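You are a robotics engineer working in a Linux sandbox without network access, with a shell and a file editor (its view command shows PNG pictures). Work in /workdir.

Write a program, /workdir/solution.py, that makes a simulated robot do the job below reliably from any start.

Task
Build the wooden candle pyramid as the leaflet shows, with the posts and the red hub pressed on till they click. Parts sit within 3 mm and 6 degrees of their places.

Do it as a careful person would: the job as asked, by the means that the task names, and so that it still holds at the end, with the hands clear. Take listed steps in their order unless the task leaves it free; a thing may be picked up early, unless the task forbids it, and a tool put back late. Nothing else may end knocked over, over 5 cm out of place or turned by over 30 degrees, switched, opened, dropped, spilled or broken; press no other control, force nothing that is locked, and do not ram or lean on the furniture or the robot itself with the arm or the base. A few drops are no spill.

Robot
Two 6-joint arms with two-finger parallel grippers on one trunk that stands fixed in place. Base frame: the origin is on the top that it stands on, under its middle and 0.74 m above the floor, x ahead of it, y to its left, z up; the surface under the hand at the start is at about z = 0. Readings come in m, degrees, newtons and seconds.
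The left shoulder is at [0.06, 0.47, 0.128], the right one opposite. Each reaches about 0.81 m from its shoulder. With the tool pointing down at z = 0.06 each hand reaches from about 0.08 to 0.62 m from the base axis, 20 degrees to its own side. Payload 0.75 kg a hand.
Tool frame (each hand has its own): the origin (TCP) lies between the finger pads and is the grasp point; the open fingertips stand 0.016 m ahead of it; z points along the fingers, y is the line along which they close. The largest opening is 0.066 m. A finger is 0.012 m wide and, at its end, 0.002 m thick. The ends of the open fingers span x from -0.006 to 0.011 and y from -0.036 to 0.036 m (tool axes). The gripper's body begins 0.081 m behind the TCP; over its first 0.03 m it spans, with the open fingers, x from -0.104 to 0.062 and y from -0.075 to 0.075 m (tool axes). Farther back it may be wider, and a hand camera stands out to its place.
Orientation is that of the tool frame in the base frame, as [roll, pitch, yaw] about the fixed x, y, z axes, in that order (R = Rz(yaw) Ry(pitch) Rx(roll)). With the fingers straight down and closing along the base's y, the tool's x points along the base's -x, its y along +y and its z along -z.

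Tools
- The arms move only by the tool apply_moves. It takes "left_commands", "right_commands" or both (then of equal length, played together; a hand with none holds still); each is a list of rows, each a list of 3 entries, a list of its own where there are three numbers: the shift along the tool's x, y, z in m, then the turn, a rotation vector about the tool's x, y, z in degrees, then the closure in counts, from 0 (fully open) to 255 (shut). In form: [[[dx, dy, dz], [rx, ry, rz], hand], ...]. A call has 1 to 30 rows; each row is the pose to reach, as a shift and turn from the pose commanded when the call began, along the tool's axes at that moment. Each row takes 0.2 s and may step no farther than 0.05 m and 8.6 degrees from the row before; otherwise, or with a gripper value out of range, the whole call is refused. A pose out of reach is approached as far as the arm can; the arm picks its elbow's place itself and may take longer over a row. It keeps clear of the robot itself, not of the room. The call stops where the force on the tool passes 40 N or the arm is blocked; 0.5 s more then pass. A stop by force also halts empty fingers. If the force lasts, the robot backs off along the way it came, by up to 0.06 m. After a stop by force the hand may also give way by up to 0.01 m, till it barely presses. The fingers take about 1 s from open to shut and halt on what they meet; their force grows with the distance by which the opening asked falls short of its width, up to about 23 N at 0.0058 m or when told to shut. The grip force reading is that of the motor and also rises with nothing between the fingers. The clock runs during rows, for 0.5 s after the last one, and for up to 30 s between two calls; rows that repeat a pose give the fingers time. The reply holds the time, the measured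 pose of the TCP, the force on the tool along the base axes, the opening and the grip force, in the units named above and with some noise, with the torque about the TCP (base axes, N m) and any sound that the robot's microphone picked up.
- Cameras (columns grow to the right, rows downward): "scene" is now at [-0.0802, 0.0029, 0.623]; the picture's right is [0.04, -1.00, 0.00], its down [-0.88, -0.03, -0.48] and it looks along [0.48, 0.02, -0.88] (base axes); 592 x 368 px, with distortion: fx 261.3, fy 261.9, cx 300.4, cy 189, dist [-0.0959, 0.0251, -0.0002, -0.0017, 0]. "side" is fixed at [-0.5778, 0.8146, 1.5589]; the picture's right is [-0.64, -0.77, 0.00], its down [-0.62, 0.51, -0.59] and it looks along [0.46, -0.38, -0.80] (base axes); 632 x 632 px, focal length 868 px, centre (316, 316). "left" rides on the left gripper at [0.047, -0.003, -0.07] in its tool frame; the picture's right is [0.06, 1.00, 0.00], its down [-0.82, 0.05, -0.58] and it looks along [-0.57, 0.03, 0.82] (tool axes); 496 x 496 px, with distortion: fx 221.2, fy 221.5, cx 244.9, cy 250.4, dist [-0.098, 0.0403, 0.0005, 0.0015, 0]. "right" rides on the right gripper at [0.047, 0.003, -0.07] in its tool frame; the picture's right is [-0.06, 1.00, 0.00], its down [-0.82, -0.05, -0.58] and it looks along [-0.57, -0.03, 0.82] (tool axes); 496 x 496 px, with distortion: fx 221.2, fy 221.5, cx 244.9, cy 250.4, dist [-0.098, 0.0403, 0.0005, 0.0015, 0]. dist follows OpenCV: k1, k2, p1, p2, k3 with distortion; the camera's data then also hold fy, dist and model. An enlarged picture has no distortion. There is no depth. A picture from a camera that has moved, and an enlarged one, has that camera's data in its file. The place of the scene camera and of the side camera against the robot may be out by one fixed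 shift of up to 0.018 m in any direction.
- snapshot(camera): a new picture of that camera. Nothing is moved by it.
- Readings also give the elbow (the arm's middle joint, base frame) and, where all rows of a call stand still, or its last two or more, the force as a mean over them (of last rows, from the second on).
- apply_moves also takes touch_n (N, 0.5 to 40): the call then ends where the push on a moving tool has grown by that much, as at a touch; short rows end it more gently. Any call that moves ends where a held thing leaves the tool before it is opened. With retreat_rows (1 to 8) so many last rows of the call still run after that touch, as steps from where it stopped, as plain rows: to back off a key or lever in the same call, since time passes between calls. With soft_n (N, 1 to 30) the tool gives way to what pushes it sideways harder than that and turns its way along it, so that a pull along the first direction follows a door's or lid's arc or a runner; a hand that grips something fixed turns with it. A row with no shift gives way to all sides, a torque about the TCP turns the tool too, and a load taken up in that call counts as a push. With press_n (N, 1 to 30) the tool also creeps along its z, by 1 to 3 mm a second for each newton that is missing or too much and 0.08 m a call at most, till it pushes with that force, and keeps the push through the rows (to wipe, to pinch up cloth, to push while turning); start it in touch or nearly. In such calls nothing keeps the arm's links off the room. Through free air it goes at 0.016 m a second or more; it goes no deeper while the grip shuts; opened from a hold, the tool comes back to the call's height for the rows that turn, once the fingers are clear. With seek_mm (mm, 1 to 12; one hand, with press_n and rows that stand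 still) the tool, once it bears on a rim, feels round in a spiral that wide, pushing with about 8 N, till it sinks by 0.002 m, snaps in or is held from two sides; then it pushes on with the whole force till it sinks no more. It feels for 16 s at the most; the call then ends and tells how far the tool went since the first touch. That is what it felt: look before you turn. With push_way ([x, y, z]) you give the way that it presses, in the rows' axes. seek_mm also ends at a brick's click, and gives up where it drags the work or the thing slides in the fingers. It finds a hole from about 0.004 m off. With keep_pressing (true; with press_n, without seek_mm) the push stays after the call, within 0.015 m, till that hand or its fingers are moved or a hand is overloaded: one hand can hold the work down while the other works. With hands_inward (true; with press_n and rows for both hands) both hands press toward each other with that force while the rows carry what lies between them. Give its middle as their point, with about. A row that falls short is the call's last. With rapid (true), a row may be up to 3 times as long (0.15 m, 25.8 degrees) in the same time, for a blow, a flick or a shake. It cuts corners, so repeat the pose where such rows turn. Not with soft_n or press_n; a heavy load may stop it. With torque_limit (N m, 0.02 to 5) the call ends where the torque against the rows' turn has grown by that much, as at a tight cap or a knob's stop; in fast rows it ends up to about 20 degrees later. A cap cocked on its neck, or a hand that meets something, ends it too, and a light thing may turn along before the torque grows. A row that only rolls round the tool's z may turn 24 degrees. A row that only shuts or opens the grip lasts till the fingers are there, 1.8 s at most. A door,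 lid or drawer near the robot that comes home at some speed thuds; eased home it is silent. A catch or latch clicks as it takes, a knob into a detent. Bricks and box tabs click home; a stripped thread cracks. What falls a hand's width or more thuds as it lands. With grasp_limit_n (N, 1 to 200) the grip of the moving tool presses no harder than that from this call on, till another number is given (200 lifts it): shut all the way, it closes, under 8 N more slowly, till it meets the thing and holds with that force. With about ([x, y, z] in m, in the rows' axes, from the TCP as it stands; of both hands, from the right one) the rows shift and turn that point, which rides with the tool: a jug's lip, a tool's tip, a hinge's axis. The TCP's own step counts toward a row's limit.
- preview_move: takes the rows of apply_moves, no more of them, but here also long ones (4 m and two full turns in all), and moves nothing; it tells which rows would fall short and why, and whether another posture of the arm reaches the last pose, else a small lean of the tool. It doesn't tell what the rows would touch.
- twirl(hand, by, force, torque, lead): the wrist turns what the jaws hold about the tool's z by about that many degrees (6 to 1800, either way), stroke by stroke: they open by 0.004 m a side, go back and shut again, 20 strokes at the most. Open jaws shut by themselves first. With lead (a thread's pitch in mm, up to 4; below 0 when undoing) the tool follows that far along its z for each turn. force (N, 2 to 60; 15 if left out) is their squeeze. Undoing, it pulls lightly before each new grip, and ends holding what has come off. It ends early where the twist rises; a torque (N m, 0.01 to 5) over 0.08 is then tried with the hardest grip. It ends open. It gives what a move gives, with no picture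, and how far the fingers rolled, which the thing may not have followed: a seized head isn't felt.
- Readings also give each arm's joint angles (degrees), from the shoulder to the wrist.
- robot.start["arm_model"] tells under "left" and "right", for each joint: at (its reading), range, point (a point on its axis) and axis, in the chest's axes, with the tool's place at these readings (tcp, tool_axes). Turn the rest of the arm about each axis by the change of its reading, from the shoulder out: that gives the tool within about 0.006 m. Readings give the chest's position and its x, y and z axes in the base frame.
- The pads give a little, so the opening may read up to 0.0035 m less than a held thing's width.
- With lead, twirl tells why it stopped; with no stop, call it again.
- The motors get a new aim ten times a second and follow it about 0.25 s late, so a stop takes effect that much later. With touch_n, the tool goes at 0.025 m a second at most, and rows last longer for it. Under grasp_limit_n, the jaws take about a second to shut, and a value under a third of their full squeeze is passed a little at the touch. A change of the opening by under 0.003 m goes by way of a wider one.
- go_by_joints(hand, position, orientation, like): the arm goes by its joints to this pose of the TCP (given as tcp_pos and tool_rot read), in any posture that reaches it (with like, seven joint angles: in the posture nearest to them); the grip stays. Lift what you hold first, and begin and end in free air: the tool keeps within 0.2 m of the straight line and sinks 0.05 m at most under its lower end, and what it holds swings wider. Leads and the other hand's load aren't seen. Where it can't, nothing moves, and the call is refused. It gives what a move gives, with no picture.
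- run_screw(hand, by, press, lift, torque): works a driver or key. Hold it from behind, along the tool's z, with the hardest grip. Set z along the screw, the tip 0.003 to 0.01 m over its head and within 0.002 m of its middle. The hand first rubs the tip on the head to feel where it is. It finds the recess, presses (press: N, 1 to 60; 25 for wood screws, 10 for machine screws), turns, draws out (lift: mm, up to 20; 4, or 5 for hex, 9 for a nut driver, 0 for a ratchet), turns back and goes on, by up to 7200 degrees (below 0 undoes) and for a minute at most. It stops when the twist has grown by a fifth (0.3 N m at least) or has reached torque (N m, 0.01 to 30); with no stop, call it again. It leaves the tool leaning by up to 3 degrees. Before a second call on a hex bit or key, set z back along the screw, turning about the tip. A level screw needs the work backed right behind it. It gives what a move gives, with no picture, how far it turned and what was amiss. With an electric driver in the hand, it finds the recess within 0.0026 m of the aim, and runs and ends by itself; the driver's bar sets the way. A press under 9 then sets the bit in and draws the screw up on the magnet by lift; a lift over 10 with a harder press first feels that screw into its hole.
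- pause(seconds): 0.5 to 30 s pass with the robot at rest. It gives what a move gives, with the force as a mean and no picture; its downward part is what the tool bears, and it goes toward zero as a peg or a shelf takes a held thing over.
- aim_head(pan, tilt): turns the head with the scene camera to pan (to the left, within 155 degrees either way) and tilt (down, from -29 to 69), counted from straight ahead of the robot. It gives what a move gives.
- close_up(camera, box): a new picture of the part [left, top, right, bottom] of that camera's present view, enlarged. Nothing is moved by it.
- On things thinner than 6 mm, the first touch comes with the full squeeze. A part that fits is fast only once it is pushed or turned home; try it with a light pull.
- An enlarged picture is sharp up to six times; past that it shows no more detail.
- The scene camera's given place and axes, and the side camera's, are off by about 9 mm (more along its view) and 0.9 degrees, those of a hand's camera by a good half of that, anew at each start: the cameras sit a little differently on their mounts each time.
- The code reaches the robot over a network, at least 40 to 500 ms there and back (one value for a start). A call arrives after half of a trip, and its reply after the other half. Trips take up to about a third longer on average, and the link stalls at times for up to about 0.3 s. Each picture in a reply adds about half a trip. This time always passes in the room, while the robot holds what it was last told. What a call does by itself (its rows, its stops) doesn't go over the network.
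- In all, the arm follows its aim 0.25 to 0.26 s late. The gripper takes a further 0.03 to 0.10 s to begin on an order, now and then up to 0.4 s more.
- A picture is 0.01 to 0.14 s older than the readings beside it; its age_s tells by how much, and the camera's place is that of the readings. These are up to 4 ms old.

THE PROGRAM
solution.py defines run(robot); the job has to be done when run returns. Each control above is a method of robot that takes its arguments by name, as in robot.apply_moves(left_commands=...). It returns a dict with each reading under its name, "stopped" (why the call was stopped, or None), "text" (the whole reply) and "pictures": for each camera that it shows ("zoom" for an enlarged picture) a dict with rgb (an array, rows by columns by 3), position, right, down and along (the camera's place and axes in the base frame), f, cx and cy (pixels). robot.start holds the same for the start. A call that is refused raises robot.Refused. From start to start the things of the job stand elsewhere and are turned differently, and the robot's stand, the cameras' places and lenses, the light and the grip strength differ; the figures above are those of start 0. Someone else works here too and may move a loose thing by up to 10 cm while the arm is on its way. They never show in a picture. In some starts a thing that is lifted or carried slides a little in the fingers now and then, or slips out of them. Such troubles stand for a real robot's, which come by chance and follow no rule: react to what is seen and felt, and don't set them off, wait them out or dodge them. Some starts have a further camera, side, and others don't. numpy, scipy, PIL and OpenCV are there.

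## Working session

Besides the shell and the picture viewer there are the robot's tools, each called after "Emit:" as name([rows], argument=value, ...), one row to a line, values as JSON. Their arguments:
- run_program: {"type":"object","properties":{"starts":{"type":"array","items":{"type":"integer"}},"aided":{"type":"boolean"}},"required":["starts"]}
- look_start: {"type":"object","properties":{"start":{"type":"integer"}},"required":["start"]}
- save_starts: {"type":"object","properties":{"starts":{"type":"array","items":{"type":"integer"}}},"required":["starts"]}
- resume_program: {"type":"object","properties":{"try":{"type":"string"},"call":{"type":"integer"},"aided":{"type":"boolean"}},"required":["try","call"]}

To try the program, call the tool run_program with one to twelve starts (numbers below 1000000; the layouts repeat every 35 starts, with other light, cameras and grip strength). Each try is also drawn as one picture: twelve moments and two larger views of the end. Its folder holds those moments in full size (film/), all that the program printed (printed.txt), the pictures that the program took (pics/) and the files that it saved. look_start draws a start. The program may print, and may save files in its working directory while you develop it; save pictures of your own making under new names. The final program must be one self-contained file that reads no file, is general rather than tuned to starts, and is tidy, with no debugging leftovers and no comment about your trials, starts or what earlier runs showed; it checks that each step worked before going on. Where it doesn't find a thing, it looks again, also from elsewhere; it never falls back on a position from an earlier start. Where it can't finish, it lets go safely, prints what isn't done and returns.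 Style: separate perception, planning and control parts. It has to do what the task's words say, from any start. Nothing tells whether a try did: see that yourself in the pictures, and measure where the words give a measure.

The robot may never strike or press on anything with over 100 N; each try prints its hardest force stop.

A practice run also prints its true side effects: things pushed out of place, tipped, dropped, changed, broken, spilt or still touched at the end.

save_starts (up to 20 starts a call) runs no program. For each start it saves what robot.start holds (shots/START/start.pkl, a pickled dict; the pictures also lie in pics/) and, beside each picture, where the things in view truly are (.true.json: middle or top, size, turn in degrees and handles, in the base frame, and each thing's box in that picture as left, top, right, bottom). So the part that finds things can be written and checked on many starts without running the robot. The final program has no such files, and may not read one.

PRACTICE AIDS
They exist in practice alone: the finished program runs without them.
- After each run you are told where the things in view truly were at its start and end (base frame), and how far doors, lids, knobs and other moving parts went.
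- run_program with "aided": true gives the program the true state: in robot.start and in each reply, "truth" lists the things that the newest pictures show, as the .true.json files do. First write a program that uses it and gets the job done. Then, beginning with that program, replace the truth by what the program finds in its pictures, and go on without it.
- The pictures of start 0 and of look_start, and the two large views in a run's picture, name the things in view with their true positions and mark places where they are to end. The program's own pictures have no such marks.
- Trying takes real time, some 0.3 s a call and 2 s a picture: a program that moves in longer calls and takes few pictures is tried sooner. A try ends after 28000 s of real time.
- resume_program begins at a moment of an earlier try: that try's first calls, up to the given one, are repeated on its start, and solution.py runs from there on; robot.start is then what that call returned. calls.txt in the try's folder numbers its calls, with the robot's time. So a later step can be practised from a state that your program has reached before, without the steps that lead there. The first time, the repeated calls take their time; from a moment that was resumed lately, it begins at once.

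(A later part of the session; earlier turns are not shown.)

```bash
cd /workdir; cat src/h_survey.py src/m_control.py
```

```text
# ======================================================================================
# Perception: finding things whose places are not known
# ======================================================================================

def stencil(kind, frame):
    """Points on the thing as the camera would see it, their materials, a ring round it, and its heart."""
    middle, radius = kind.solid.bounds()
    middle, span = carry(frame, middle), np.linspace(-1.15, 1.15, 39) * radius
    rays = unit(middle + grid(span, span, [0]) @ turn_between(Z, middle).T)
    far, material = (layer.reshape(39, 39) for layer in cast_all([(kind.solid, frame)], rays)[:2])
    gap, nearest = ndimage.distance_transform_edt(~np.isfinite(far), return_indices=True)
    points = rays.reshape(39, 39, 3) * far[tuple(nearest)][..., None]
    low = carry(inverse(frame), points)[..., 2] < 100
    depth = ndimage.distance_transform_edt(low & (material == kind.colour))
    heart = points.reshape(-1, 3)[(depth - np.linalg.norm(points - middle, axis=2) / radius).argmax()]
    inside, ring = low & (gap == 0), low & (gap > 1) & (gap < 2.3)
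    thin = inside.sum() // 70 + 1
    return points[inside][::thin], material[inside][::thin], points[ring][::ring.sum() // 50 + 1], heart


class Search:
    """Matches the things' colours with those parts of a view that nothing known explains."""

    LEAST = 0.5

    def __init__(self, view, eye, others):
        self.view, self.eye = view, eye
        self.stride = max(1, round(3 * view.focal / eye[2, 3] * -eye[2, 2]))
        self.looks = view.looks[:, ::self.stride, ::self.stride]
        self.rays = view.rays(grid(*(np.arange(count) * self.stride for count in self.looks.shape[1:]))[:, ::-1])
        self.taken = np.zeros(self.looks.shape, bool)
        self.taken[:] = (self.rays @ eye[2, :3] > -0.2).reshape(self.looks.shape[1:])
        for solid, frame in others:
            self.explain(solid, frame)

    def explain(self, solid, frame):
        material = cast_all([(solid, frame)], self.rays)[1].reshape(self.looks.shape[1:])
        for stuff in set(np.unique(material)) - {TABLE}:
            layers = slice(None) if stuff in (GRIPPER, BROWN, PAPER) else stuff
            self.taken[layers] |= cv2.dilate(np.uint8(material == stuff), np.ones((5, 5))) > 0

    def sample(self, layers, material, points):
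        pixels = self.view.project(points)
        column, row = np.moveaxis(np.rint(pixels / self.stride).astype(int), -1, 0)
        return layers[material, row.clip(0, layers.shape[1] - 1), column.clip(0, layers.shape[2] - 1)]

    def slide(self, rays, point):
        """The level shifts, in the camera's frame, that bring the point onto each ray."""
        up = self.eye[2, :3]
        return rays * ((point @ up) / (rays @ up))[:, None] - point

    def placings(self, kind, rest):
        """Frames in this rest and every heading near each patch of the thing's colour, with the rays to that patch."""
        step, below = int(kind.solid.bounds()[1] / 100) + 1, inverse(self.eye)[:3, 3]
        seeds = np.zeros(self.looks.shape[1:], bool)
        seeds[::step, ::step] = True
        seeds = self.rays[(seeds & (self.looks[kind.colour] > 0.6) & ~self.taken[kind.colour]).ravel()]
        spots = carry(self.eye, below + self.slide(seeds, below))[:, :2]
        cells = np.unique(spots // max(0.35 * self.eye[2, 3], 60), axis=0, return_inverse=True)[1].ravel()
        for cell, yaw in itertools.product(np.unique(cells), kind.yaws(rest)):
            frame = spin(yaw) @ rest
            middle = carry(frame, kind.solid.bounds()[0])[:2]
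            yield shift(*(spots[cells == cell].mean(0) - middle)) @ frame, seeds[cells == cell]

    def matches(self, kind, placings):
        """The frames at which the colours agree, each with its points in the camera's frame; the best first."""
        fresh = self.looks * ~self.taken
        shown = np.maximum(np.maximum(fresh, fresh[kind.colour]), np.float32(0.45) * self.taken.any(0))
        radius, inward, found = kind.solid.bounds()[1], inverse(self.eye), []
        for frame, seeds in placings:
            inside, material, ring, heart = stencil(kind, inward @ frame)
            shifts = np.zeros((1, 3)) if seeds is None else self.slide(seeds, heart)
            scores = self.sample(shown, material, inside + shifts[:, None]).mean(1)
            shifts, scores = shifts[scores > self.LEAST], scores[scores > self.LEAST]
            scores = scores - self.sample(fresh, kind.colour, ring + shifts[:, None]).mean(1)
            while len(scores) and scores.max() > self.LEAST:
                best = shifts[scores.argmax()]
                found.append((scores.max(), moved(frame, self.eye[:3, :3] @ best), inside + best))
                scores = np.where(np.linalg.norm(shifts - best, axis=1) > 0.7 * radius, scores, 0)
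        return [match[1:] for match in sorted(found, key=FIRST, reverse=True)]

    def candidates(self, kind, rests, seats):
        """For each likely place, the rival frames of the thing there. Its rests take turns in proposing places."""
        middle, radius = kind.solid.bounds()
        marks = middle + radius * np.array([0 * Z, Z, X * (kind.period >= 180)])
        lists = [self.matches(kind, self.placings(kind, rest)) for rest in rests]
        lists[0][:0] = self.matches(kind, [(seat, None) for seat in seats])
        tried = []

        def is_new(frame):
            return all(np.abs(carry(frame - other, marks)).max() > 15 for other in tried)

        for frame, inside in filter(None, itertools.chain(*itertools.zip_longest(*lists))):
            free = self.sample(self.looks[kind.colour, None] * ~self.taken[kind.colour], 0, inside).mean() > 0.25
            if free and is_new(frame):
                tried.append(frame)
                rivals = [next((other for other, _ in matches if norm(carry(other - frame, middle)) < 0.6 * radius), frame)
                          for matches in lists]
                rivals = list(filter(is_new, rivals))
                tried += rivals
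                yield [frame] + rivals


class Survey:
    """Finds the table and everything on it."""

    ON_TABLE = (300, 300, 0.1, 0.05, 0.05, 8)
    ASKEW = (300, 300, 2, 5, 5, 10)

    def __init__(self, rig, scene, eyes):
        self.rig, self.belief, self.scene, self.eyes = rig, rig.belief, scene, eyes

    def overview(self, camera):
        return self.eyes.take(camera, [0, 0, *map(int, camera.size)])

    def map_table(self, view):
        """Takes the table's edges from its green top, and tells walls from a neighbouring table."""
        eye = self.rig.head.world()
        green = ndimage.binary_opening(cv2.GaussianBlur(view.looks[TABLE], (0, 0), 1) > 0.6, iterations=2)
        labels = ndimage.label(green)[0]
        rays = view.rays(np.argwhere(labels == np.bincount(labels[green]).argmax())[:, ::-1]) @ eye[:3, :3].T
        points = eye[:3, 3] - rays * eye[2, 3] / rays[:, 2:]
        low, high = points.min(0), points.max(0)
        walled = []
        for turn in (0, 90, 180, 270):
            beyond = (low + high) / 2 + heading(turn) * ((high - low) / 2 + 50)
            beyond = carry(inverse(eye), beyond + np.outer(range(-100, 300, 10), abs(heading(turn + 90))))
            walled.append(turn != 180 and view.like(WOOD, view.project(beyond)).mean() < 0.4)
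        self.scene.table, self.scene.room = (low, high), [(make_room(low, high, walled), np.eye(4))]

    def tiles(self, camera):
        """Enlarged pictures that together cover the camera's view."""
        for corner in grid((0.3, 0, 0.6), (0.15, 0.4)):
            yield self.eyes.take(camera, [int(side) for side in np.r_[corner, corner + 0.4] * np.tile(camera.size, 2)])

    def search(self, camera, view):
        """Looks for all lost things in this view; when few are left, also for fallen ones."""
        fallen = len(self.scene.lost()) < 6
        search = Search(view, camera.world(), self.eyes.others(camera))
        for kind in dict.fromkeys(thing.kind for thing in self.scene.lost()):
            wanted = [thing for thing in self.scene.lost() if thing.kind is kind]
            rests = kind.rests if fallen else kind.rests[:1]
            seats = [rack.world() @ seat for rack in self.scene.all(RACK) for seat in RACK_SEATS if kind is VANE]
            seats += [seat.world() for seat in self.scene.free(kind) if seat.parent in self.scene.pyramid()]
            search.eye, misses = camera.world(), 0
            for rivals in search.candidates(kind, rests, seats):
                if self.confirm(camera, wanted[0], [self.borne(camera, kind, frame) for frame in rivals]):
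                    for member in self.scene.family(wanted.pop(0)):
                        search.explain(member.kind.solid, inverse(camera.world()) @ member.world())
                else:
                    misses += 1
                if not wanted or misses > 1 + len(rests) + len(wanted):
                    break

    def borne(self, camera, kind, frame):
        """The frame, moved up the line of sight if the thing would be sunk in one that it may lie on."""
        if kind not in (LEAFLET, BASE, RACK) and kind.lowest(frame) < 2:
            floors = [thing for thing in self.scene.loose() if thing.kind in (BASE, RACK)]
            floors += [thing for thing in self.scene.pyramid() if thing.kind is TURNTABLE]
            sight = camera.world()[:3, 3] - carry(frame, kind.solid.bounds()[0])
            for height in (0, PLATE_TOP, RACK_TOP, WASHER_TOP + DISC_TOP):
                raised = moved(frame, sight * height / sight[2])
                sunk = [floor.kind.solid.distance(carry(inverse(floor.world()) @ raised, kind.cloud)) < -2 for floor in floors]
                if np.mean(np.any(sunk, axis=0)) < 0.2:
                    return raised
        return frame

    def suppose(self, camera, thing, frame):
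        """Believes the thing to be on the line of sight to this frame, and at its height."""
        if thing.kind is BASE:
            frame = pose(rot(Z * yaw_of(thing.frame)), frame[:3, 3])
        standing = tilt_of(frame) < 1 and frame[2, 3] < 1 and thing.kind is not LEAFLET
        thing.put(None, frame, self.ON_TABLE if standing else self.ASKEW)
        seen = self.belief.between(camera, thing)[0]
        ray = unit(inverse(seen)[:3, 3] - thing.kind.solid.bounds()[0])
        self.belief.learn(camera, thing, seen, np.pad((np.eye(3) - np.outer(ray, ray)) / 4 ** 2, (0, 3)))
        return thing

    def confirm(self, camera, thing, rivals):
        """Takes a closer look at a place, and keeps the best of the rival frames if its edges are there."""
        thing.slack = None
        view = self.eyes.frame(camera, [self.suppose(camera, thing, rivals[0])])
        self.scene.found.add(thing)
        if len(rivals) > 1:
            merits = [self.eyes.fit(camera, view, self.suppose(camera, thing, frame)).merit() for frame in rivals]
            self.suppose(camera, thing, rivals[np.argmax(merits)])
        turning = thing.kind in (BASE, TURNTABLE, HUB) and tilt_of(thing.frame) < 5
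        if (self.eyes.measure_turning if turning else self.eyes.measure)(camera, view, thing):
            self.scene.settle(thing, (1, 1, 1, 1, 1, 2))
        else:
            self.scene.forget(thing)
        return thing in self.scene.found

    def sweep(self, camera, view):
        """Searches the camera's whole view, then piece by piece; tells whether all is found."""
        for piece in itertools.chain([view], self.tiles(camera)):
            self.search(camera, piece)
            if not self.scene.lost():
                return True
        return False

    def presence(self, camera, view, thing):
        """How much the thing's place looks like the thing (0 to 1); a hidden place gets the benefit of the doubt."""
        points, materials = stencil(thing.kind, inverse(camera.world()) @ thing.world())[:2]
        shown = view.shows(points, self.eyes.others(camera, thing), 2)
        like = np.maximum(view.like(materials, view.project(points)), view.like(thing.kind.colour, view.project(points)))
        return like[shown].mean() if shown.mean() > 0.5 else 1.0

    def doubts(self, kind):
        """The things that seem to have left their places; of those that ride round, only the ones of this kind."""
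        head = self.rig.head
        view = self.overview(head)
        things = self.scene.loose() + [thing for thing in self.scene.pyramid()[1:]
                                       if thing.kind is kind or not self.scene.rides(thing)]
        return [thing for thing in things if thing.kind is not LEAFLET and self.presence(head, view, thing) < 0.45]

    def recheck(self, things):
        """Measures the base and these things with the head, and forgets those that are not there."""
        for thing in dict.fromkeys(self.scene.all(BASE) + things):
            if self.scene.known(thing) and not self.eyes.look(self.rig.head, thing):
                self.scene.forget(thing)


# ======================================================================================
# Control: the link to the robot, and the hands
# ======================================================================================

class Setback(Exception):
    """A step did not go as planned."""


class Rig:
    """Every call goes through here, so that the belief follows the readings."""

    def __init__(self, robot):
        self.robot, self.belief, self.reading, self.clicks = robot, Belief(), robot.start, 0
        self.hands = {name: Hand(self, name) for name in SIDES}
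        picture = robot.start['pictures']['scene']
        mast = Body(self.belief).put(None, np.eye(4), (8, 8, 8, 0.1, 0.1, 0.1))
        self.head = Camera(self.belief, 'scene', picture).put(mast, np.eye(4), (6, 6, 9, 1, 1, 1))
        self.head.link = camera_frame(picture)

    def call(self, name, **arguments):
        try:
            reply = getattr(self.robot, name)(**arguments)
        except self.robot.Refused as refusal:
            raise Setback(f'{name} was refused: {refusal}') from refusal
        self.clicks += any(sound in reply['text'] for sound in ('heard: snap', 'heard: click'))
        if 'left_tcp_pos' in reply:
            self.reading = reply
            for hand in self.hands.values():
                hand.follow(hand.read_pose())
        return reply


class Hand(Body):
    """One gripper. Poses given to it are true ones; it allows for offsets, sag and friction."""

    FULL_GAP = 66
    WANDER = (0.5, 0.5, 0.5, 0.2, 0.2, 0.2)
    RUN_UP = np.array([0, 0.8, 0.8, 0, 0, 0])

    def __init__(self, rig, name):
        super().__init__(rig.belief)
        self.rig, self.name, self.kinematics = rig, name, Kinematics(SIDES[name])
        self.parking = np.array([-8.0 * SIDES[name], -8, 72, 0, 100, 0])
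        self.arm = Linkage(rig.belief, self.kinematics)
        self.put(self.arm, np.eye(4), self.WANDER)
        self.link = shift(0.9, 0.2, 0.9)
        self.follow(self.read_pose())
        picture = rig.reading['pictures'][name]
        self.camera = Camera(rig.belief, name, picture).put(self, np.eye(4), (5, 5, 5, 0.5, 0.5, 0.5))
        self.camera.link = inverse(self.read_pose()) @ camera_frame(picture)
        self.drag, self.learnt = np.zeros(6), np.zeros((2, 6))
        self.order, self.adrift, self.closure, self.load = self.read_pose(), True, 0, None

    def read(self, what):
        return np.array(self.rig.reading[f'{self.name}_{what}'], float)

    def read_pose(self):
        return pose(Rotation.from_euler('xyz', self.read('tool_rot'), degrees=True).as_matrix(), 1000 * self.read('tcp_pos'))

    @property
    def gap(self):
        return round(1000 * float(self.read('finger_gap')), 1)

    @property
    def opening(self):
        """The gap that was last asked for."""
        return self.FULL_GAP * (1 - self.closure / 255)

    def follow(self, read_pose):
        joints = self.kinematics.solve(read_pose, False)
        self.fade(np.exp(-max(np.abs(joints - self.arm.joints).max() - 0.2, 0) / 25), self.WANDER)
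        self.arm.joints = joints

    def joints(self):
        """The posture in which an ideal arm would hold the tool where this one does."""
        return self.kinematics.solve(self.world(), False)

    def shapes(self):
        tool = self.world()
        frames = self.kinematics.frames(self.arm.joints + self.arm.offsets)
        return [(make_fingers(round(2 * self.gap) / 2), tool), (PALM, tool), *zip(LINKS, frames)]

    def take_over(self):
        """If the commanded pose is only roughly known, sets it anew where the hand is. Only in free air."""
        if self.adrift:
            order = self.kinematics.forward(self.arm.joints - self.lag(self.arm.joints))
            with contextlib.suppress(Setback):
                self.rig.call('go_by_joints', hand=self.name, position=list(order[:3, 3] / 1000),
                              orientation=list(Rotation.from_matrix(order[:3, :3]).as_euler('xyz', degrees=True)),
                              like=list(self.read('joint angles')))
                self.order, self.adrift = order, False

    def send(self, orders):
        """Plays commanded poses, as the motors read them."""
        for first in range(0, len(orders), 30):
            steps = [difference(self.order, order) for order in orders[first:first + 30]]
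            rows = [[list(step[:3] / 1000), list(step[3:]), self.closure] for step in steps]
            reply = self.rig.call('apply_moves', **{f'{self.name}_commands': rows})
            self.order = orders[first + len(rows) - 1]
            trouble = reply['stopped'] or next((key for key in reply if 'out of reach' in key), None)
            if trouble:
                self.order, self.adrift = self.read_pose(), True
                raise Setback(trouble)

    def lag(self, joints):
        """How far from its aim each joint rests, through sag and the friction of its last motion."""
        lever = norm((carry(self.kinematics.forward(joints), -110 * Z) - self.kinematics.shoulder)[:2]) / 1000
        sag, friction = np.array([(0, 2.2 * lever, 0.47, 0, 0.1, 0), (0.12, 0.2 + 1.25 * lever, 0.52, 0.16, 0.16, 0.17)])
        return sag - friction * self.drag + (self.learnt * (1 + np.outer((1, -1), self.drag)) / 2).sum(0)

    def motor_joints(self, tool):
        """What the joints read when the true tool is at this pose."""
        return self.kinematics.solve(tool @ inverse(self.link @ self.frame), False) - self.arm.offsets

    def lead(self, postures):
        """The aims that bring the joints through these readings."""
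        aims = []
        for last, joints in zip([self.arm.joints] + postures, postures):
            self.drag = np.clip(self.drag + (joints - last) / 0.12, -1, 1)
            aims.append(joints - self.lag(joints))
        return aims

    def play(self, aims):
        orders = [self.order]
        for aim in aims:
            step = difference(orders[-1], self.kinematics.forward(aim))
            count = int(max(norm(step[:3]) / 48, norm(step[3:]) / 8.3)) + 1
            orders += [nudge(orders[-1], step * (k + 1) / count) for k in range(count)]
        self.send(orders[1:])

    def move(self, postures, rate=0.3, keep=False):
        """Goes through these postures in free air, and learns from where it comes to rest.

        The joints marked in keep return to the aims that they have, so that friction holds them."""
        aim, drag = self.kinematics.solve(self.order, False), self.drag
        aims = [np.where(keep, aim + joints - postures[-1], new) for joints, new in zip(postures, self.lead(postures))]
        self.drag = np.where(keep, drag, self.drag)
        self.play(aims + aims[-1:])
        miss = np.where(keep | self.adrift, 0, np.clip(self.arm.joints - postures[-1], -1, 1))
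        self.learnt = self.learnt + rate * miss * (np.outer((1, -1), self.drag) > 0.5)

    def approach(self, tool, way, keep=False):
        """Comes to the pose along this way, with a run-up that takes up the big joints' friction."""
        goal = self.motor_joints(tool)
        change = goal - self.motor_joints(moved(tool, -way))
        start = goal - np.where(change < -0.3 * self.RUN_UP, -1, 1) * np.maximum(np.abs(change), self.RUN_UP)
        self.move([start, start, goal], 0.4, keep)

    def stroke(self, way, stride=5):
        """Shifts the command straight on, perhaps into contact; joints with no part in it stay put."""
        now = self.world()
        lead = self.kinematics.solve(self.order, False) - self.motor_joints(now)
        shares = np.linspace(0, 1, int(norm(way) / stride) + 2)[1:]
        aims = [lead + self.motor_joints(moved(now, way * share)) for share in shares]
        self.play(aims + aims[-1:])

    def line(self, tool, stride):
        start = self.world()
        step = difference(start, tool)
        count = int(max(norm(step[:3]), 4 * norm(step[3:])) / stride) + 1
        return [nudge(start, step * (k + 1) / count) for k in range(count)]

    def glide(self, tool, stride=12):
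        self.move([self.motor_joints(step) for step in self.line(tool, stride)])

    def travel(self, postures):
        """Follows a route, easing in and out of each leg."""
        self.take_over()
        tools, last = [], self.joints()
        for joints in postures:
            count = int(max(joint_travel(joints - last) / 30, np.abs(joints - last).max() / 6)) + 2
            shares = np.arange(1, count + 1) / count
            tools += [self.kinematics.forward(last + (joints - last) * share)
                      for share in shares - 0.06 * np.sin(2 * np.pi * shares)]
            last = joints
        self.move([self.motor_joints(tool) for tool in tools], 0.15)
        self.take_over()

    def set_gap(self, gap):
        closure = int(np.clip(round(255 * (1 - gap / self.FULL_GAP)), 0, 255))
        if closure != self.closure:
            self.closure = closure
            self.send([self.order] * (2 + int(abs(gap - self.gap) / 12)))

    def relax(self):
        """Takes the push off the tool."""
        self.play(self.lead([self.arm.joints]) * 2)
```

```bash
cd /workdir; cat src/j_space.py; cat dev/dry.py dev/fake.py dev/lib.py
```

```text
# ======================================================================================
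# Planning: free space, and routes through it
# ======================================================================================

TOOL = 6
# The robot itself keeps its hands this far off the feet of its arms.
FOOT, FOOT_MARGIN = Solid().turned([(0, 0), (85, 0), (85, 60), (0, 60)], GRIPPER), 24


def bunches(link, points, margins, size=16):
    """Splits a link's points into equal groups of neighbours. A row is: x, y, z, the room to keep, the link."""
    groups, done = [np.c_[points, np.broadcast_to(margins, len(points)), np.full(len(points), link)]], []
    while groups:
        group = groups.pop()
        if len(group) <= size:
            done.append(np.resize(group, (size, 5)))
        else:
            group = group[np.argsort(group[:, np.ptp(group[:, :3], axis=0).argmax()])]
            groups += np.split(group, [size * -(-len(group) // (2 * size))])
    return np.array(done)


@functools.lru_cache(32)
def arm_bunches(gap):
    tips, whole = make_fingers(gap, False).cloud(4), make_fingers(gap).cloud(9)
    hand = np.vstack([tips, whole[whole[:, 2] < -30.5], PALM.cloud(10)])
    links = [solid.cloud(22) for solid in LINKS]
    links[1] = links[1][links[1][:, 2] > 45]
    return np.vstack([bunches(TOOL, hand, np.interp(hand[:, 2], (-90, -30, 10), (7, 4, 1))),
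                      *(bunches(link, links[link], 12) for link in range(1, len(links)))])


def clears_table(tool, gap):
    """Whether the hand, at this pose, stays above the table."""
    rows = arm_bunches(round(gap)).reshape(-1, 5)
    return (rows[:, :3] @ tool[2, :3] + tool[2, 3] - rows[:, 3])[rows[:, 4] == TOOL].min() > 0


class Space:
    """What one arm must keep clear of, with its fingers at a gap and perhaps a load in them.

    Its taboos are the tool poses at which something went wrong before."""

    def __init__(self, kinematics, shapes, gap, load=None, leeway=0, taboos=()):
        self.kinematics, self.taboos = kinematics, np.reshape(taboos, (-1, 4, 4))
        rows = arm_bunches(round(gap)) if load is None else np.vstack([arm_bunches(round(gap)), bunches(TOOL, load, 1)])
        self.points, self.margins, self.links = rows[..., :3], rows[..., 3] - leeway, rows[:, 0, 4].astype(int)
        self.bare = (self.links == TOOL) & (np.arange(len(rows)) < len(arm_bunches(round(gap))))
        self.middles = (self.points.min(1) + self.points.max(1)) / 2
        self.radii = (np.linalg.norm(self.points - self.middles[:, None], axis=2) + self.margins).max(1)
        self.shapes = [(solid, inverse(frame)) for solid, frame in shapes]
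        self.balls = np.array([(*carry(frame, solid.bounds()[0]), solid.bounds()[1]) for solid, frame in shapes])

    def rooms(self, postures, enough):
        """The least spare room of the arm in each posture; below 0 it does not fit."""
        frames = np.stack(self.kinematics.frames(postures), 1)
        places = frames[:, self.links, :3]
        middles = (places[..., :3] @ self.middles[..., None])[..., 0] + places[..., 3]
        least = np.where(((postures < JOINT_RANGE[:, 0]) | (postures > JOINT_RANGE[:, 1])).any(1), -np.inf, enough)

        def narrow(distance, posture, bunch):
            close = distance(middles[posture, bunch, None], posture)[:, 0] - self.radii[bunch] < least[posture]
            posture, bunch = posture[close], bunch[close]
            if len(posture):
                place = places[posture, bunch]
                points = self.points[bunch] @ place[..., :3].transpose(0, 2, 1) + place[:, None, :, 3]
                np.minimum.at(least, posture, (distance(points, posture) - self.margins[bunch]).min(1))

        narrow(lambda points, _: points[..., 2], *np.nonzero(middles[..., 2] - self.radii < enough))
        apart = cdist(middles.reshape(-1, 3), self.balls[:, :3]).reshape(*middles.shape[:2], -1)
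        near = apart - self.balls[:, 3] - self.radii[:, None] < enough
        for index in np.flatnonzero(near.any((0, 1))):
            solid, inward = self.shapes[index]
            narrow(lambda points, _: solid.distance(carry(inward, points)), *np.nonzero(near[..., index]))
        foot = self.kinematics.shoulder * (1, 1, 0)
        narrow(lambda points, _: FOOT.distance(points - foot) - FOOT_MARGIN,
               *np.nonzero(self.bare & (np.linalg.norm(middles - foot, axis=2) < 200)))
        for link, solid in enumerate(LINKS[:3]):
            own = frames[:, link]
            narrow(lambda points, posture: solid.distance((points - own[posture, None, :3, 3]) @ own[posture, :3, :3]),
                   *np.nonzero(np.tile(self.links == TOOL, (len(postures), 1))))
        return least

    def dislike(self, tool):
        """How near this pose is to the taboos."""
        apart = (self.taboos - tool)[:, :3] * (2, 2, 2, 0.04)
        return float(np.exp(-(apart ** 2).sum((1, 2))).sum()) if len(apart) else 0.0

    def room(self, joints, enough=25.0):
        return float(self.rooms(np.array([joints]), enough)[0])

    def room_at(self, *tools, enough=25.0):
        """The least room at these tool poses."""
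        postures = [self.kinematics.solve(tool) for tool in tools]
        return -np.inf if any(joints is None for joints in postures) else self.rooms(np.array(postures), enough).min()

    def room_along(self, tool, *ways, enough=25.0):
        """The least room at this pose and on straight ways from it."""
        room = self.room_at(tool, enough=enough)
        tools = [moved(tool, way * share) for way in ways for share in np.linspace(0, 1, int(norm(way) / 12) + 2)[1:]]
        return room if room < 0 else self.room_at(*tools, enough=room)

    def route(self, start, goal, margin, grace=0):
        """Postures from start to goal, joined by straight lines of the joints; None if there are none.

        The margin is less near an end that has less room, and begins to grow at the distance `grace` from it."""
        ends = np.array([start, goal])
        places, spare = self.kinematics.forward(ends)[:, :3, 3], self.rooms(ends, 8.0) - 1

        def clear(postures):
            away = (cdist(self.kinematics.forward(postures)[:, :3, 3], places) - grace).clip(0)
            need = (spare + 0.1 * away).min(1).clip(None, margin)
            return self.rooms(postures, need.max()) >= need

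        def joins(first, second):
            postures = np.linspace(first, second, int(joint_travel(second - first) / 12) + 5)[1:-1]
            return clear(postures[::5]).all() and clear(postures).all()

        if joins(start, goal):
            return [goal]
        vias = np.array(self.detours(start, goal) + self.detours(goal, start))
        nodes = np.vstack([ends, vias[clear(vias)]])
        lengths, checked = cdist(nodes * JOINT_LEVERS, nodes * JOINT_LEVERS) + 120, set()
        lengths[0, 1] = lengths[1, 0] = 0
        for _ in range(600):
            following, path = dijkstra(lengths, indices=1, return_predecessors=True)[1], [0]
            while path[-1] > 1 or len(path) == 1:
                path.append(following[path[-1]])
            if path[-1] < 0:
                break
            for leg in sorted(set(zip(path, path[1:])) - checked):
                if not joins(*nodes[list(leg)]):
                    lengths[leg] = lengths[leg[::-1]] = 0
                    break
                checked.add(leg)
            else:
                return list(nodes[path[1:]])
        return self.route(start, goal, margin, grace + 50) if grace < 100 else None

    def detours(self, joints, other):
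        """Postures above and beside this one, and high ones on the way to the other."""
        tool = self.kinematics.forward(joints)
        ways = [Z * up + heading(joints[0] + turn) * aside for up, aside in ((10, 35), (60, 50), (130, 80))
                for turn in range(0, 360, 60)] + [Z * 40, Z * 90, Z * 160, -50 * tool[:3, 2], -110 * tool[:3, 2]]
        vias = [self.kinematics.solve(moved(tool, way)) for way in ways]
        for lean, bend in ((0, 70), (-12, 85), (10, 45), (-10, 55)):
            vias += [np.array([joints[0], lean, bend, 0, 70, twist]) for twist in (joints[5], other[5])]
        return [via for via in vias if via is not None]


def joint_travel(change):
    """Roughly how far the gripper's points move for this change of the joints."""
    return norm(change * JOINT_LEVERS)
"""planner dry run: python dev/dry.py [drop] N..."""
exec(open('/workdir/dev/lib.py').read()); exec(open('/workdir/dev/fake.py').read())
def world(i):
    r=FakeRobot(i); rig=Rig(r); scene=Scene(rig); F=pickle.load(open(f'/workdir/data/found{i}.pkl','rb'))
    b=[t for t in truth_of(i) if t['name']=='pyramid base'][0]; d=(np.array(b['centre'])*1000-[f for n,f in F if n=='base'][0][:3,3])*(1,1,0)
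    for n,f in F[:-1]:
        t=[t for t in scene.lost() if t.kind.name==n][0]; t.put(None,moved(f,d),np.zeros(6)); scene.found.add(t)
    low,high=F[-1][1]; scene.table=(low+d,high+d); scene.room=[(make_room(low+d,high+d,(1,0,0,1)),np.eye(4))]
    return rig,scene
def goto(P,h,T,out,margin=14):
    q=T if T.shape==(6,) else h.kinematics.solve(T,False); t=time.time(); w=P.roadway(h).route(h.joints(),q,margin); RT[0]+=time.time()-t
    if w is None: out.append('**NOROUTE**'); return False
    h.arm.joints=q; return True
def gap(rig,h,g): rig.reading[h.name+'_finger_gap']=g/1000
RT=[0]
def drop(scene,kind,rng):
    part=scene.loose(kind)[rng.integers(len(scene.loose(kind)))]; p=part.world()[:3,3]*(1,1,0); b=scene.one(BASE).world()[:3,3]
    for _ in range(200):
        k=rng.integers(1,len(kind.rests)); f=shift(*(p+(b-p)*rng.uniform(0,.6)+np.r_[rng.normal(0,35,2),0]))@spin(rng.uniform(0,360))@kind.landed(kind.rests[k])
        if scene.clearance(kind,f,part,*scene.hands.values())>0: part.put(None,f,np.zeros(6)); return f'[{kind.name} r{k}]'
def dry(i,seed=None):
    rig,scene=world(i); P=Planner(scene); out=[]; t0=time.time(); RT[0]=0; rng=np.random.default_rng(seed); dropped=set(); stalls=0
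    for h in rig.hands.values(): h.arm.joints=h.parking
    for h in rig.hands.values() if seed is None else ():
        for turn in (45,0,-45):
            T=P.outlook(h,scene.one(BASE).world()[:3,3],turn)
            goto(P,h,T,out,25) if T is not None else out.append('**NOLOOK**')
        goto(P,h,h.parking,out)
    n=0
    while scene.free() and n<70:
        n+=1; kind=scene.free()[0].kind
        if seed is not None and kind not in dropped: dropped.add(kind); out.append(drop(scene,kind,rng))
        P.leeway=1.5*stalls; m=P.next_move(kind) or P.cranking(kind)
        if m is None:
            stalls+=1; out.append('stall')
            if stalls<3: continue
            out.append(f'**{kind.name} NONE**'+str([(t.world()[:3,3].round(),round(yaw_of(t.world())),kind.leans(t.world()).argmin()) for t in scene.loose(kind)])); stalls=0
            if seed is None: break
            seat=scene.free()[0]; seat.clicked=True; part=scene.loose(kind)[0]; part.put(None,seat.world(),np.zeros(6)); scene.settle(part,np.zeros(6)); continue
        h=m.hand; stalls=0
        for o in rig.hands.values():
            if o is not h and o.arm.joints is not o.parking: goto(P,o,o.parking,out)
        gap(rig,h,min(h.gap,m.grip.gap)); T=m.part.world()@m.hold; tag='@'; seat=None
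        if not goto(P,h,T@shift(z=-45),out): P.taboos[h].append(T); continue
        if m.part.parent is None:
            h.arm.joints=h.kinematics.solve(moved(T,Z*35)); h.load=m.part.put(h,inverse(m.hold),np.zeros(6)); gap(rig,h,{VANE:8,SNOWMAN:21.5,CROSSBAR:21.5 if abs(m.hold[1,1])>.5 else 11}.get(kind,13))
            for _ in range(4):
                place=None if m.grip.spare else P.seat_for(h); tag=''
                if place: seat,F=place; seat.clicked=True; rise=rim_height(kind)+27
                else: F=P.spot_for(h,m.spot); rise=35; tag='>'
                if goto(P,h,moved(F,Z*rise)@m.hold,out): break
                P.taboos[h].append(F@m.hold); m=m._replace(spot=None)
            T=F@m.hold; g=P.held_grip(h).gap
            if not place and kind.leans(F).min()>3:
                l=min(HANDLING[kind].landings,key=lambda l: abs(tilt_of(l.attitude)-tilt_of(F))); c=carry(F,kind.solid.bounds()[0])*(1,1,0)
                F=shift(*c)@spin(bearing(F[:3,0]))@kind.landed(kind.rests[l.rest]); tag+='t'
            if not place: tag+=str(kind.leans(F).argmin())
            m.part.put(None,F,np.zeros(6)); seat=scene.settle(m.part,np.zeros(6)); h.load=None; gap(rig,h,g)
        if tag=='@' or seat and kind is VANE:
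            tools=P.swing(h,T,kind)[1]
            if tools: a=rotvec(tools[-1]@inverse(T))[2]; scene.one(TURNTABLE).change(spin(a-np.sign(a)*12)); T=tools[-1]; tag+=f'~{a:.0f}'
        h.arm.joints=h.kinematics.solve(T@shift(z=-45))
        out.append(f'{kind.name[:3]}{h.name[0].upper()}{m.cost:.0f}{tag}')
    print(i,' '.join(map(str,out)),f'| {time.time()-t0:.0f}s routes {RT[0]:.0f}s',flush=True)
    return rig,scene,P
if __name__=='__main__':
    seed=int(sys.argv[1][4:]) if sys.argv[1].startswith('drop') else None
    for i in map(int,sys.argv[1+(seed is not None):]): dry(i,None if seed is None else seed*100+i)
"""offline stand-in for the robot: scene close-ups from saved tiles"""
class FakeRobot:
    F=1100
    def __init__(s,i):
        s.d=d=pickle.load(open(f'/workdir/data/{i}.pkl','rb')); s.start={**d['start'],**d['reading'],'pictures':{c:d[c] for c in ('scene','left','right')}}; s.n=0
        s.c=np.array([1700,1100.]); s.big=np.zeros((2200,3400,3),np.uint8)
        for k,t in enumerate([d['full']]+d['tiles']):
            g=s.F/t['f']; M=np.array([[g,0,s.c[0]-g*t['cx']],[0,g,s.c[1]-g*t['cy']]])
            cv2.warpAffine(t['rgb'],M,(3400,2200),s.big,cv2.INTER_CUBIC,cv2.BORDER_TRANSPARENT)
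    def close_up(s,camera,box):
        p=s.d['scene']; s.n+=1; K=np.array([[p['f'],0,p['cx']],[0,p['fy'],p['cy']],[0,0,1]])
        if box[2]-box[0]>580: return {'text':'','pictures':{'zoom':s.d['full']}}
        c=cv2.undistortPoints(np.array(box,float).reshape(2,1,2),K,np.array(p['dist']))[:,0]
        f=592/(c[1,0]-c[0,0]); h=int(f*(c[1,1]-c[0,1])); cx,cy=-f*c[0]; g=f/s.F
        src=s.big if g>.8 else cv2.GaussianBlur(s.big,(0,0),.35/g)
        rgb=cv2.warpAffine(src,np.array([[g,0,cx-g*s.c[0]],[0,g,cy-g*s.c[1]]]),(592,h),flags=cv2.INTER_CUBIC)
        return {'text':'','pictures':{'zoom':dict(rgb=rgb,f=f,cx=cx,cy=cy,**{k:p[k] for k in('position','right','down','along')})}}
import glob, pickle, time, sys, os, json
for _f in sorted(glob.glob('/workdir/src/*.py')):
    exec(compile(open(_f).read(), _f, 'exec'))
np.set_printoptions(precision=2, suppress=True, linewidth=200)
def tile(ims, path, size=330, cols=4):
    out=[]
    for im in ims:
        s=size/max(im.shape[:2]); im=cv2.resize(im,None,fx=s,fy=s,interpolation=cv2.INTER_AREA if s<1 else cv2.INTER_CUBIC)
        c=np.zeros((size,size,3),np.uint8); c[:min(size,im.shape[0]),:min(size,im.shape[1])]=im[:size,:size]; out.append(c)
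    cols=min(cols,len(out))
    while len(out)%cols: out.append(out[0]*0)
    cv2.imwrite(path,np.vstack([np.hstack(out[i:i+cols]) for i in range(0,len(out),cols)])[:,:,::-1])
def draw(view, bodies, im=None, colour=(0,255,255), others=(), text=None):
    im=view.rgb.copy() if im is None else im
    for solid,frame in bodies:
        o=Outline(view,solid,frame,others,count=600)
        for p in o.pixels: cv2.circle(im,tuple(np.round(p*16).astype(int)),10,colour,-1,cv2.LINE_AA,4)
    if text: cv2.putText(im,text,(4,18),0,0.6,(255,255,0),2)
    return im
def cam_of(p): 
    u,_,vt=np.linalg.svd(np.c_[p['right'],p['down'],p['along']]); return pose(u@vt,np.array(p['position'])*1000)
def tool_of(r,h): return pose(Rotation.from_euler('xyz',r[h+'_tool_rot'],degrees=True).as_matrix(),np.array(r[h+'_tcp_pos'])*1000)
def truth_of(i):
    T={}
    for c in ('scene','side','left','right'):
        p=f'/workdir/shots/{i}/pics/000_{c}.true.json'
        if os.path.exists(p):
            j=json.load(open(p)); j=j if isinstance(j,list) else j.get('things',j)
            for t in j: T[(t['name'],tuple(t['centre']))]=t
    return list(T.values())
```

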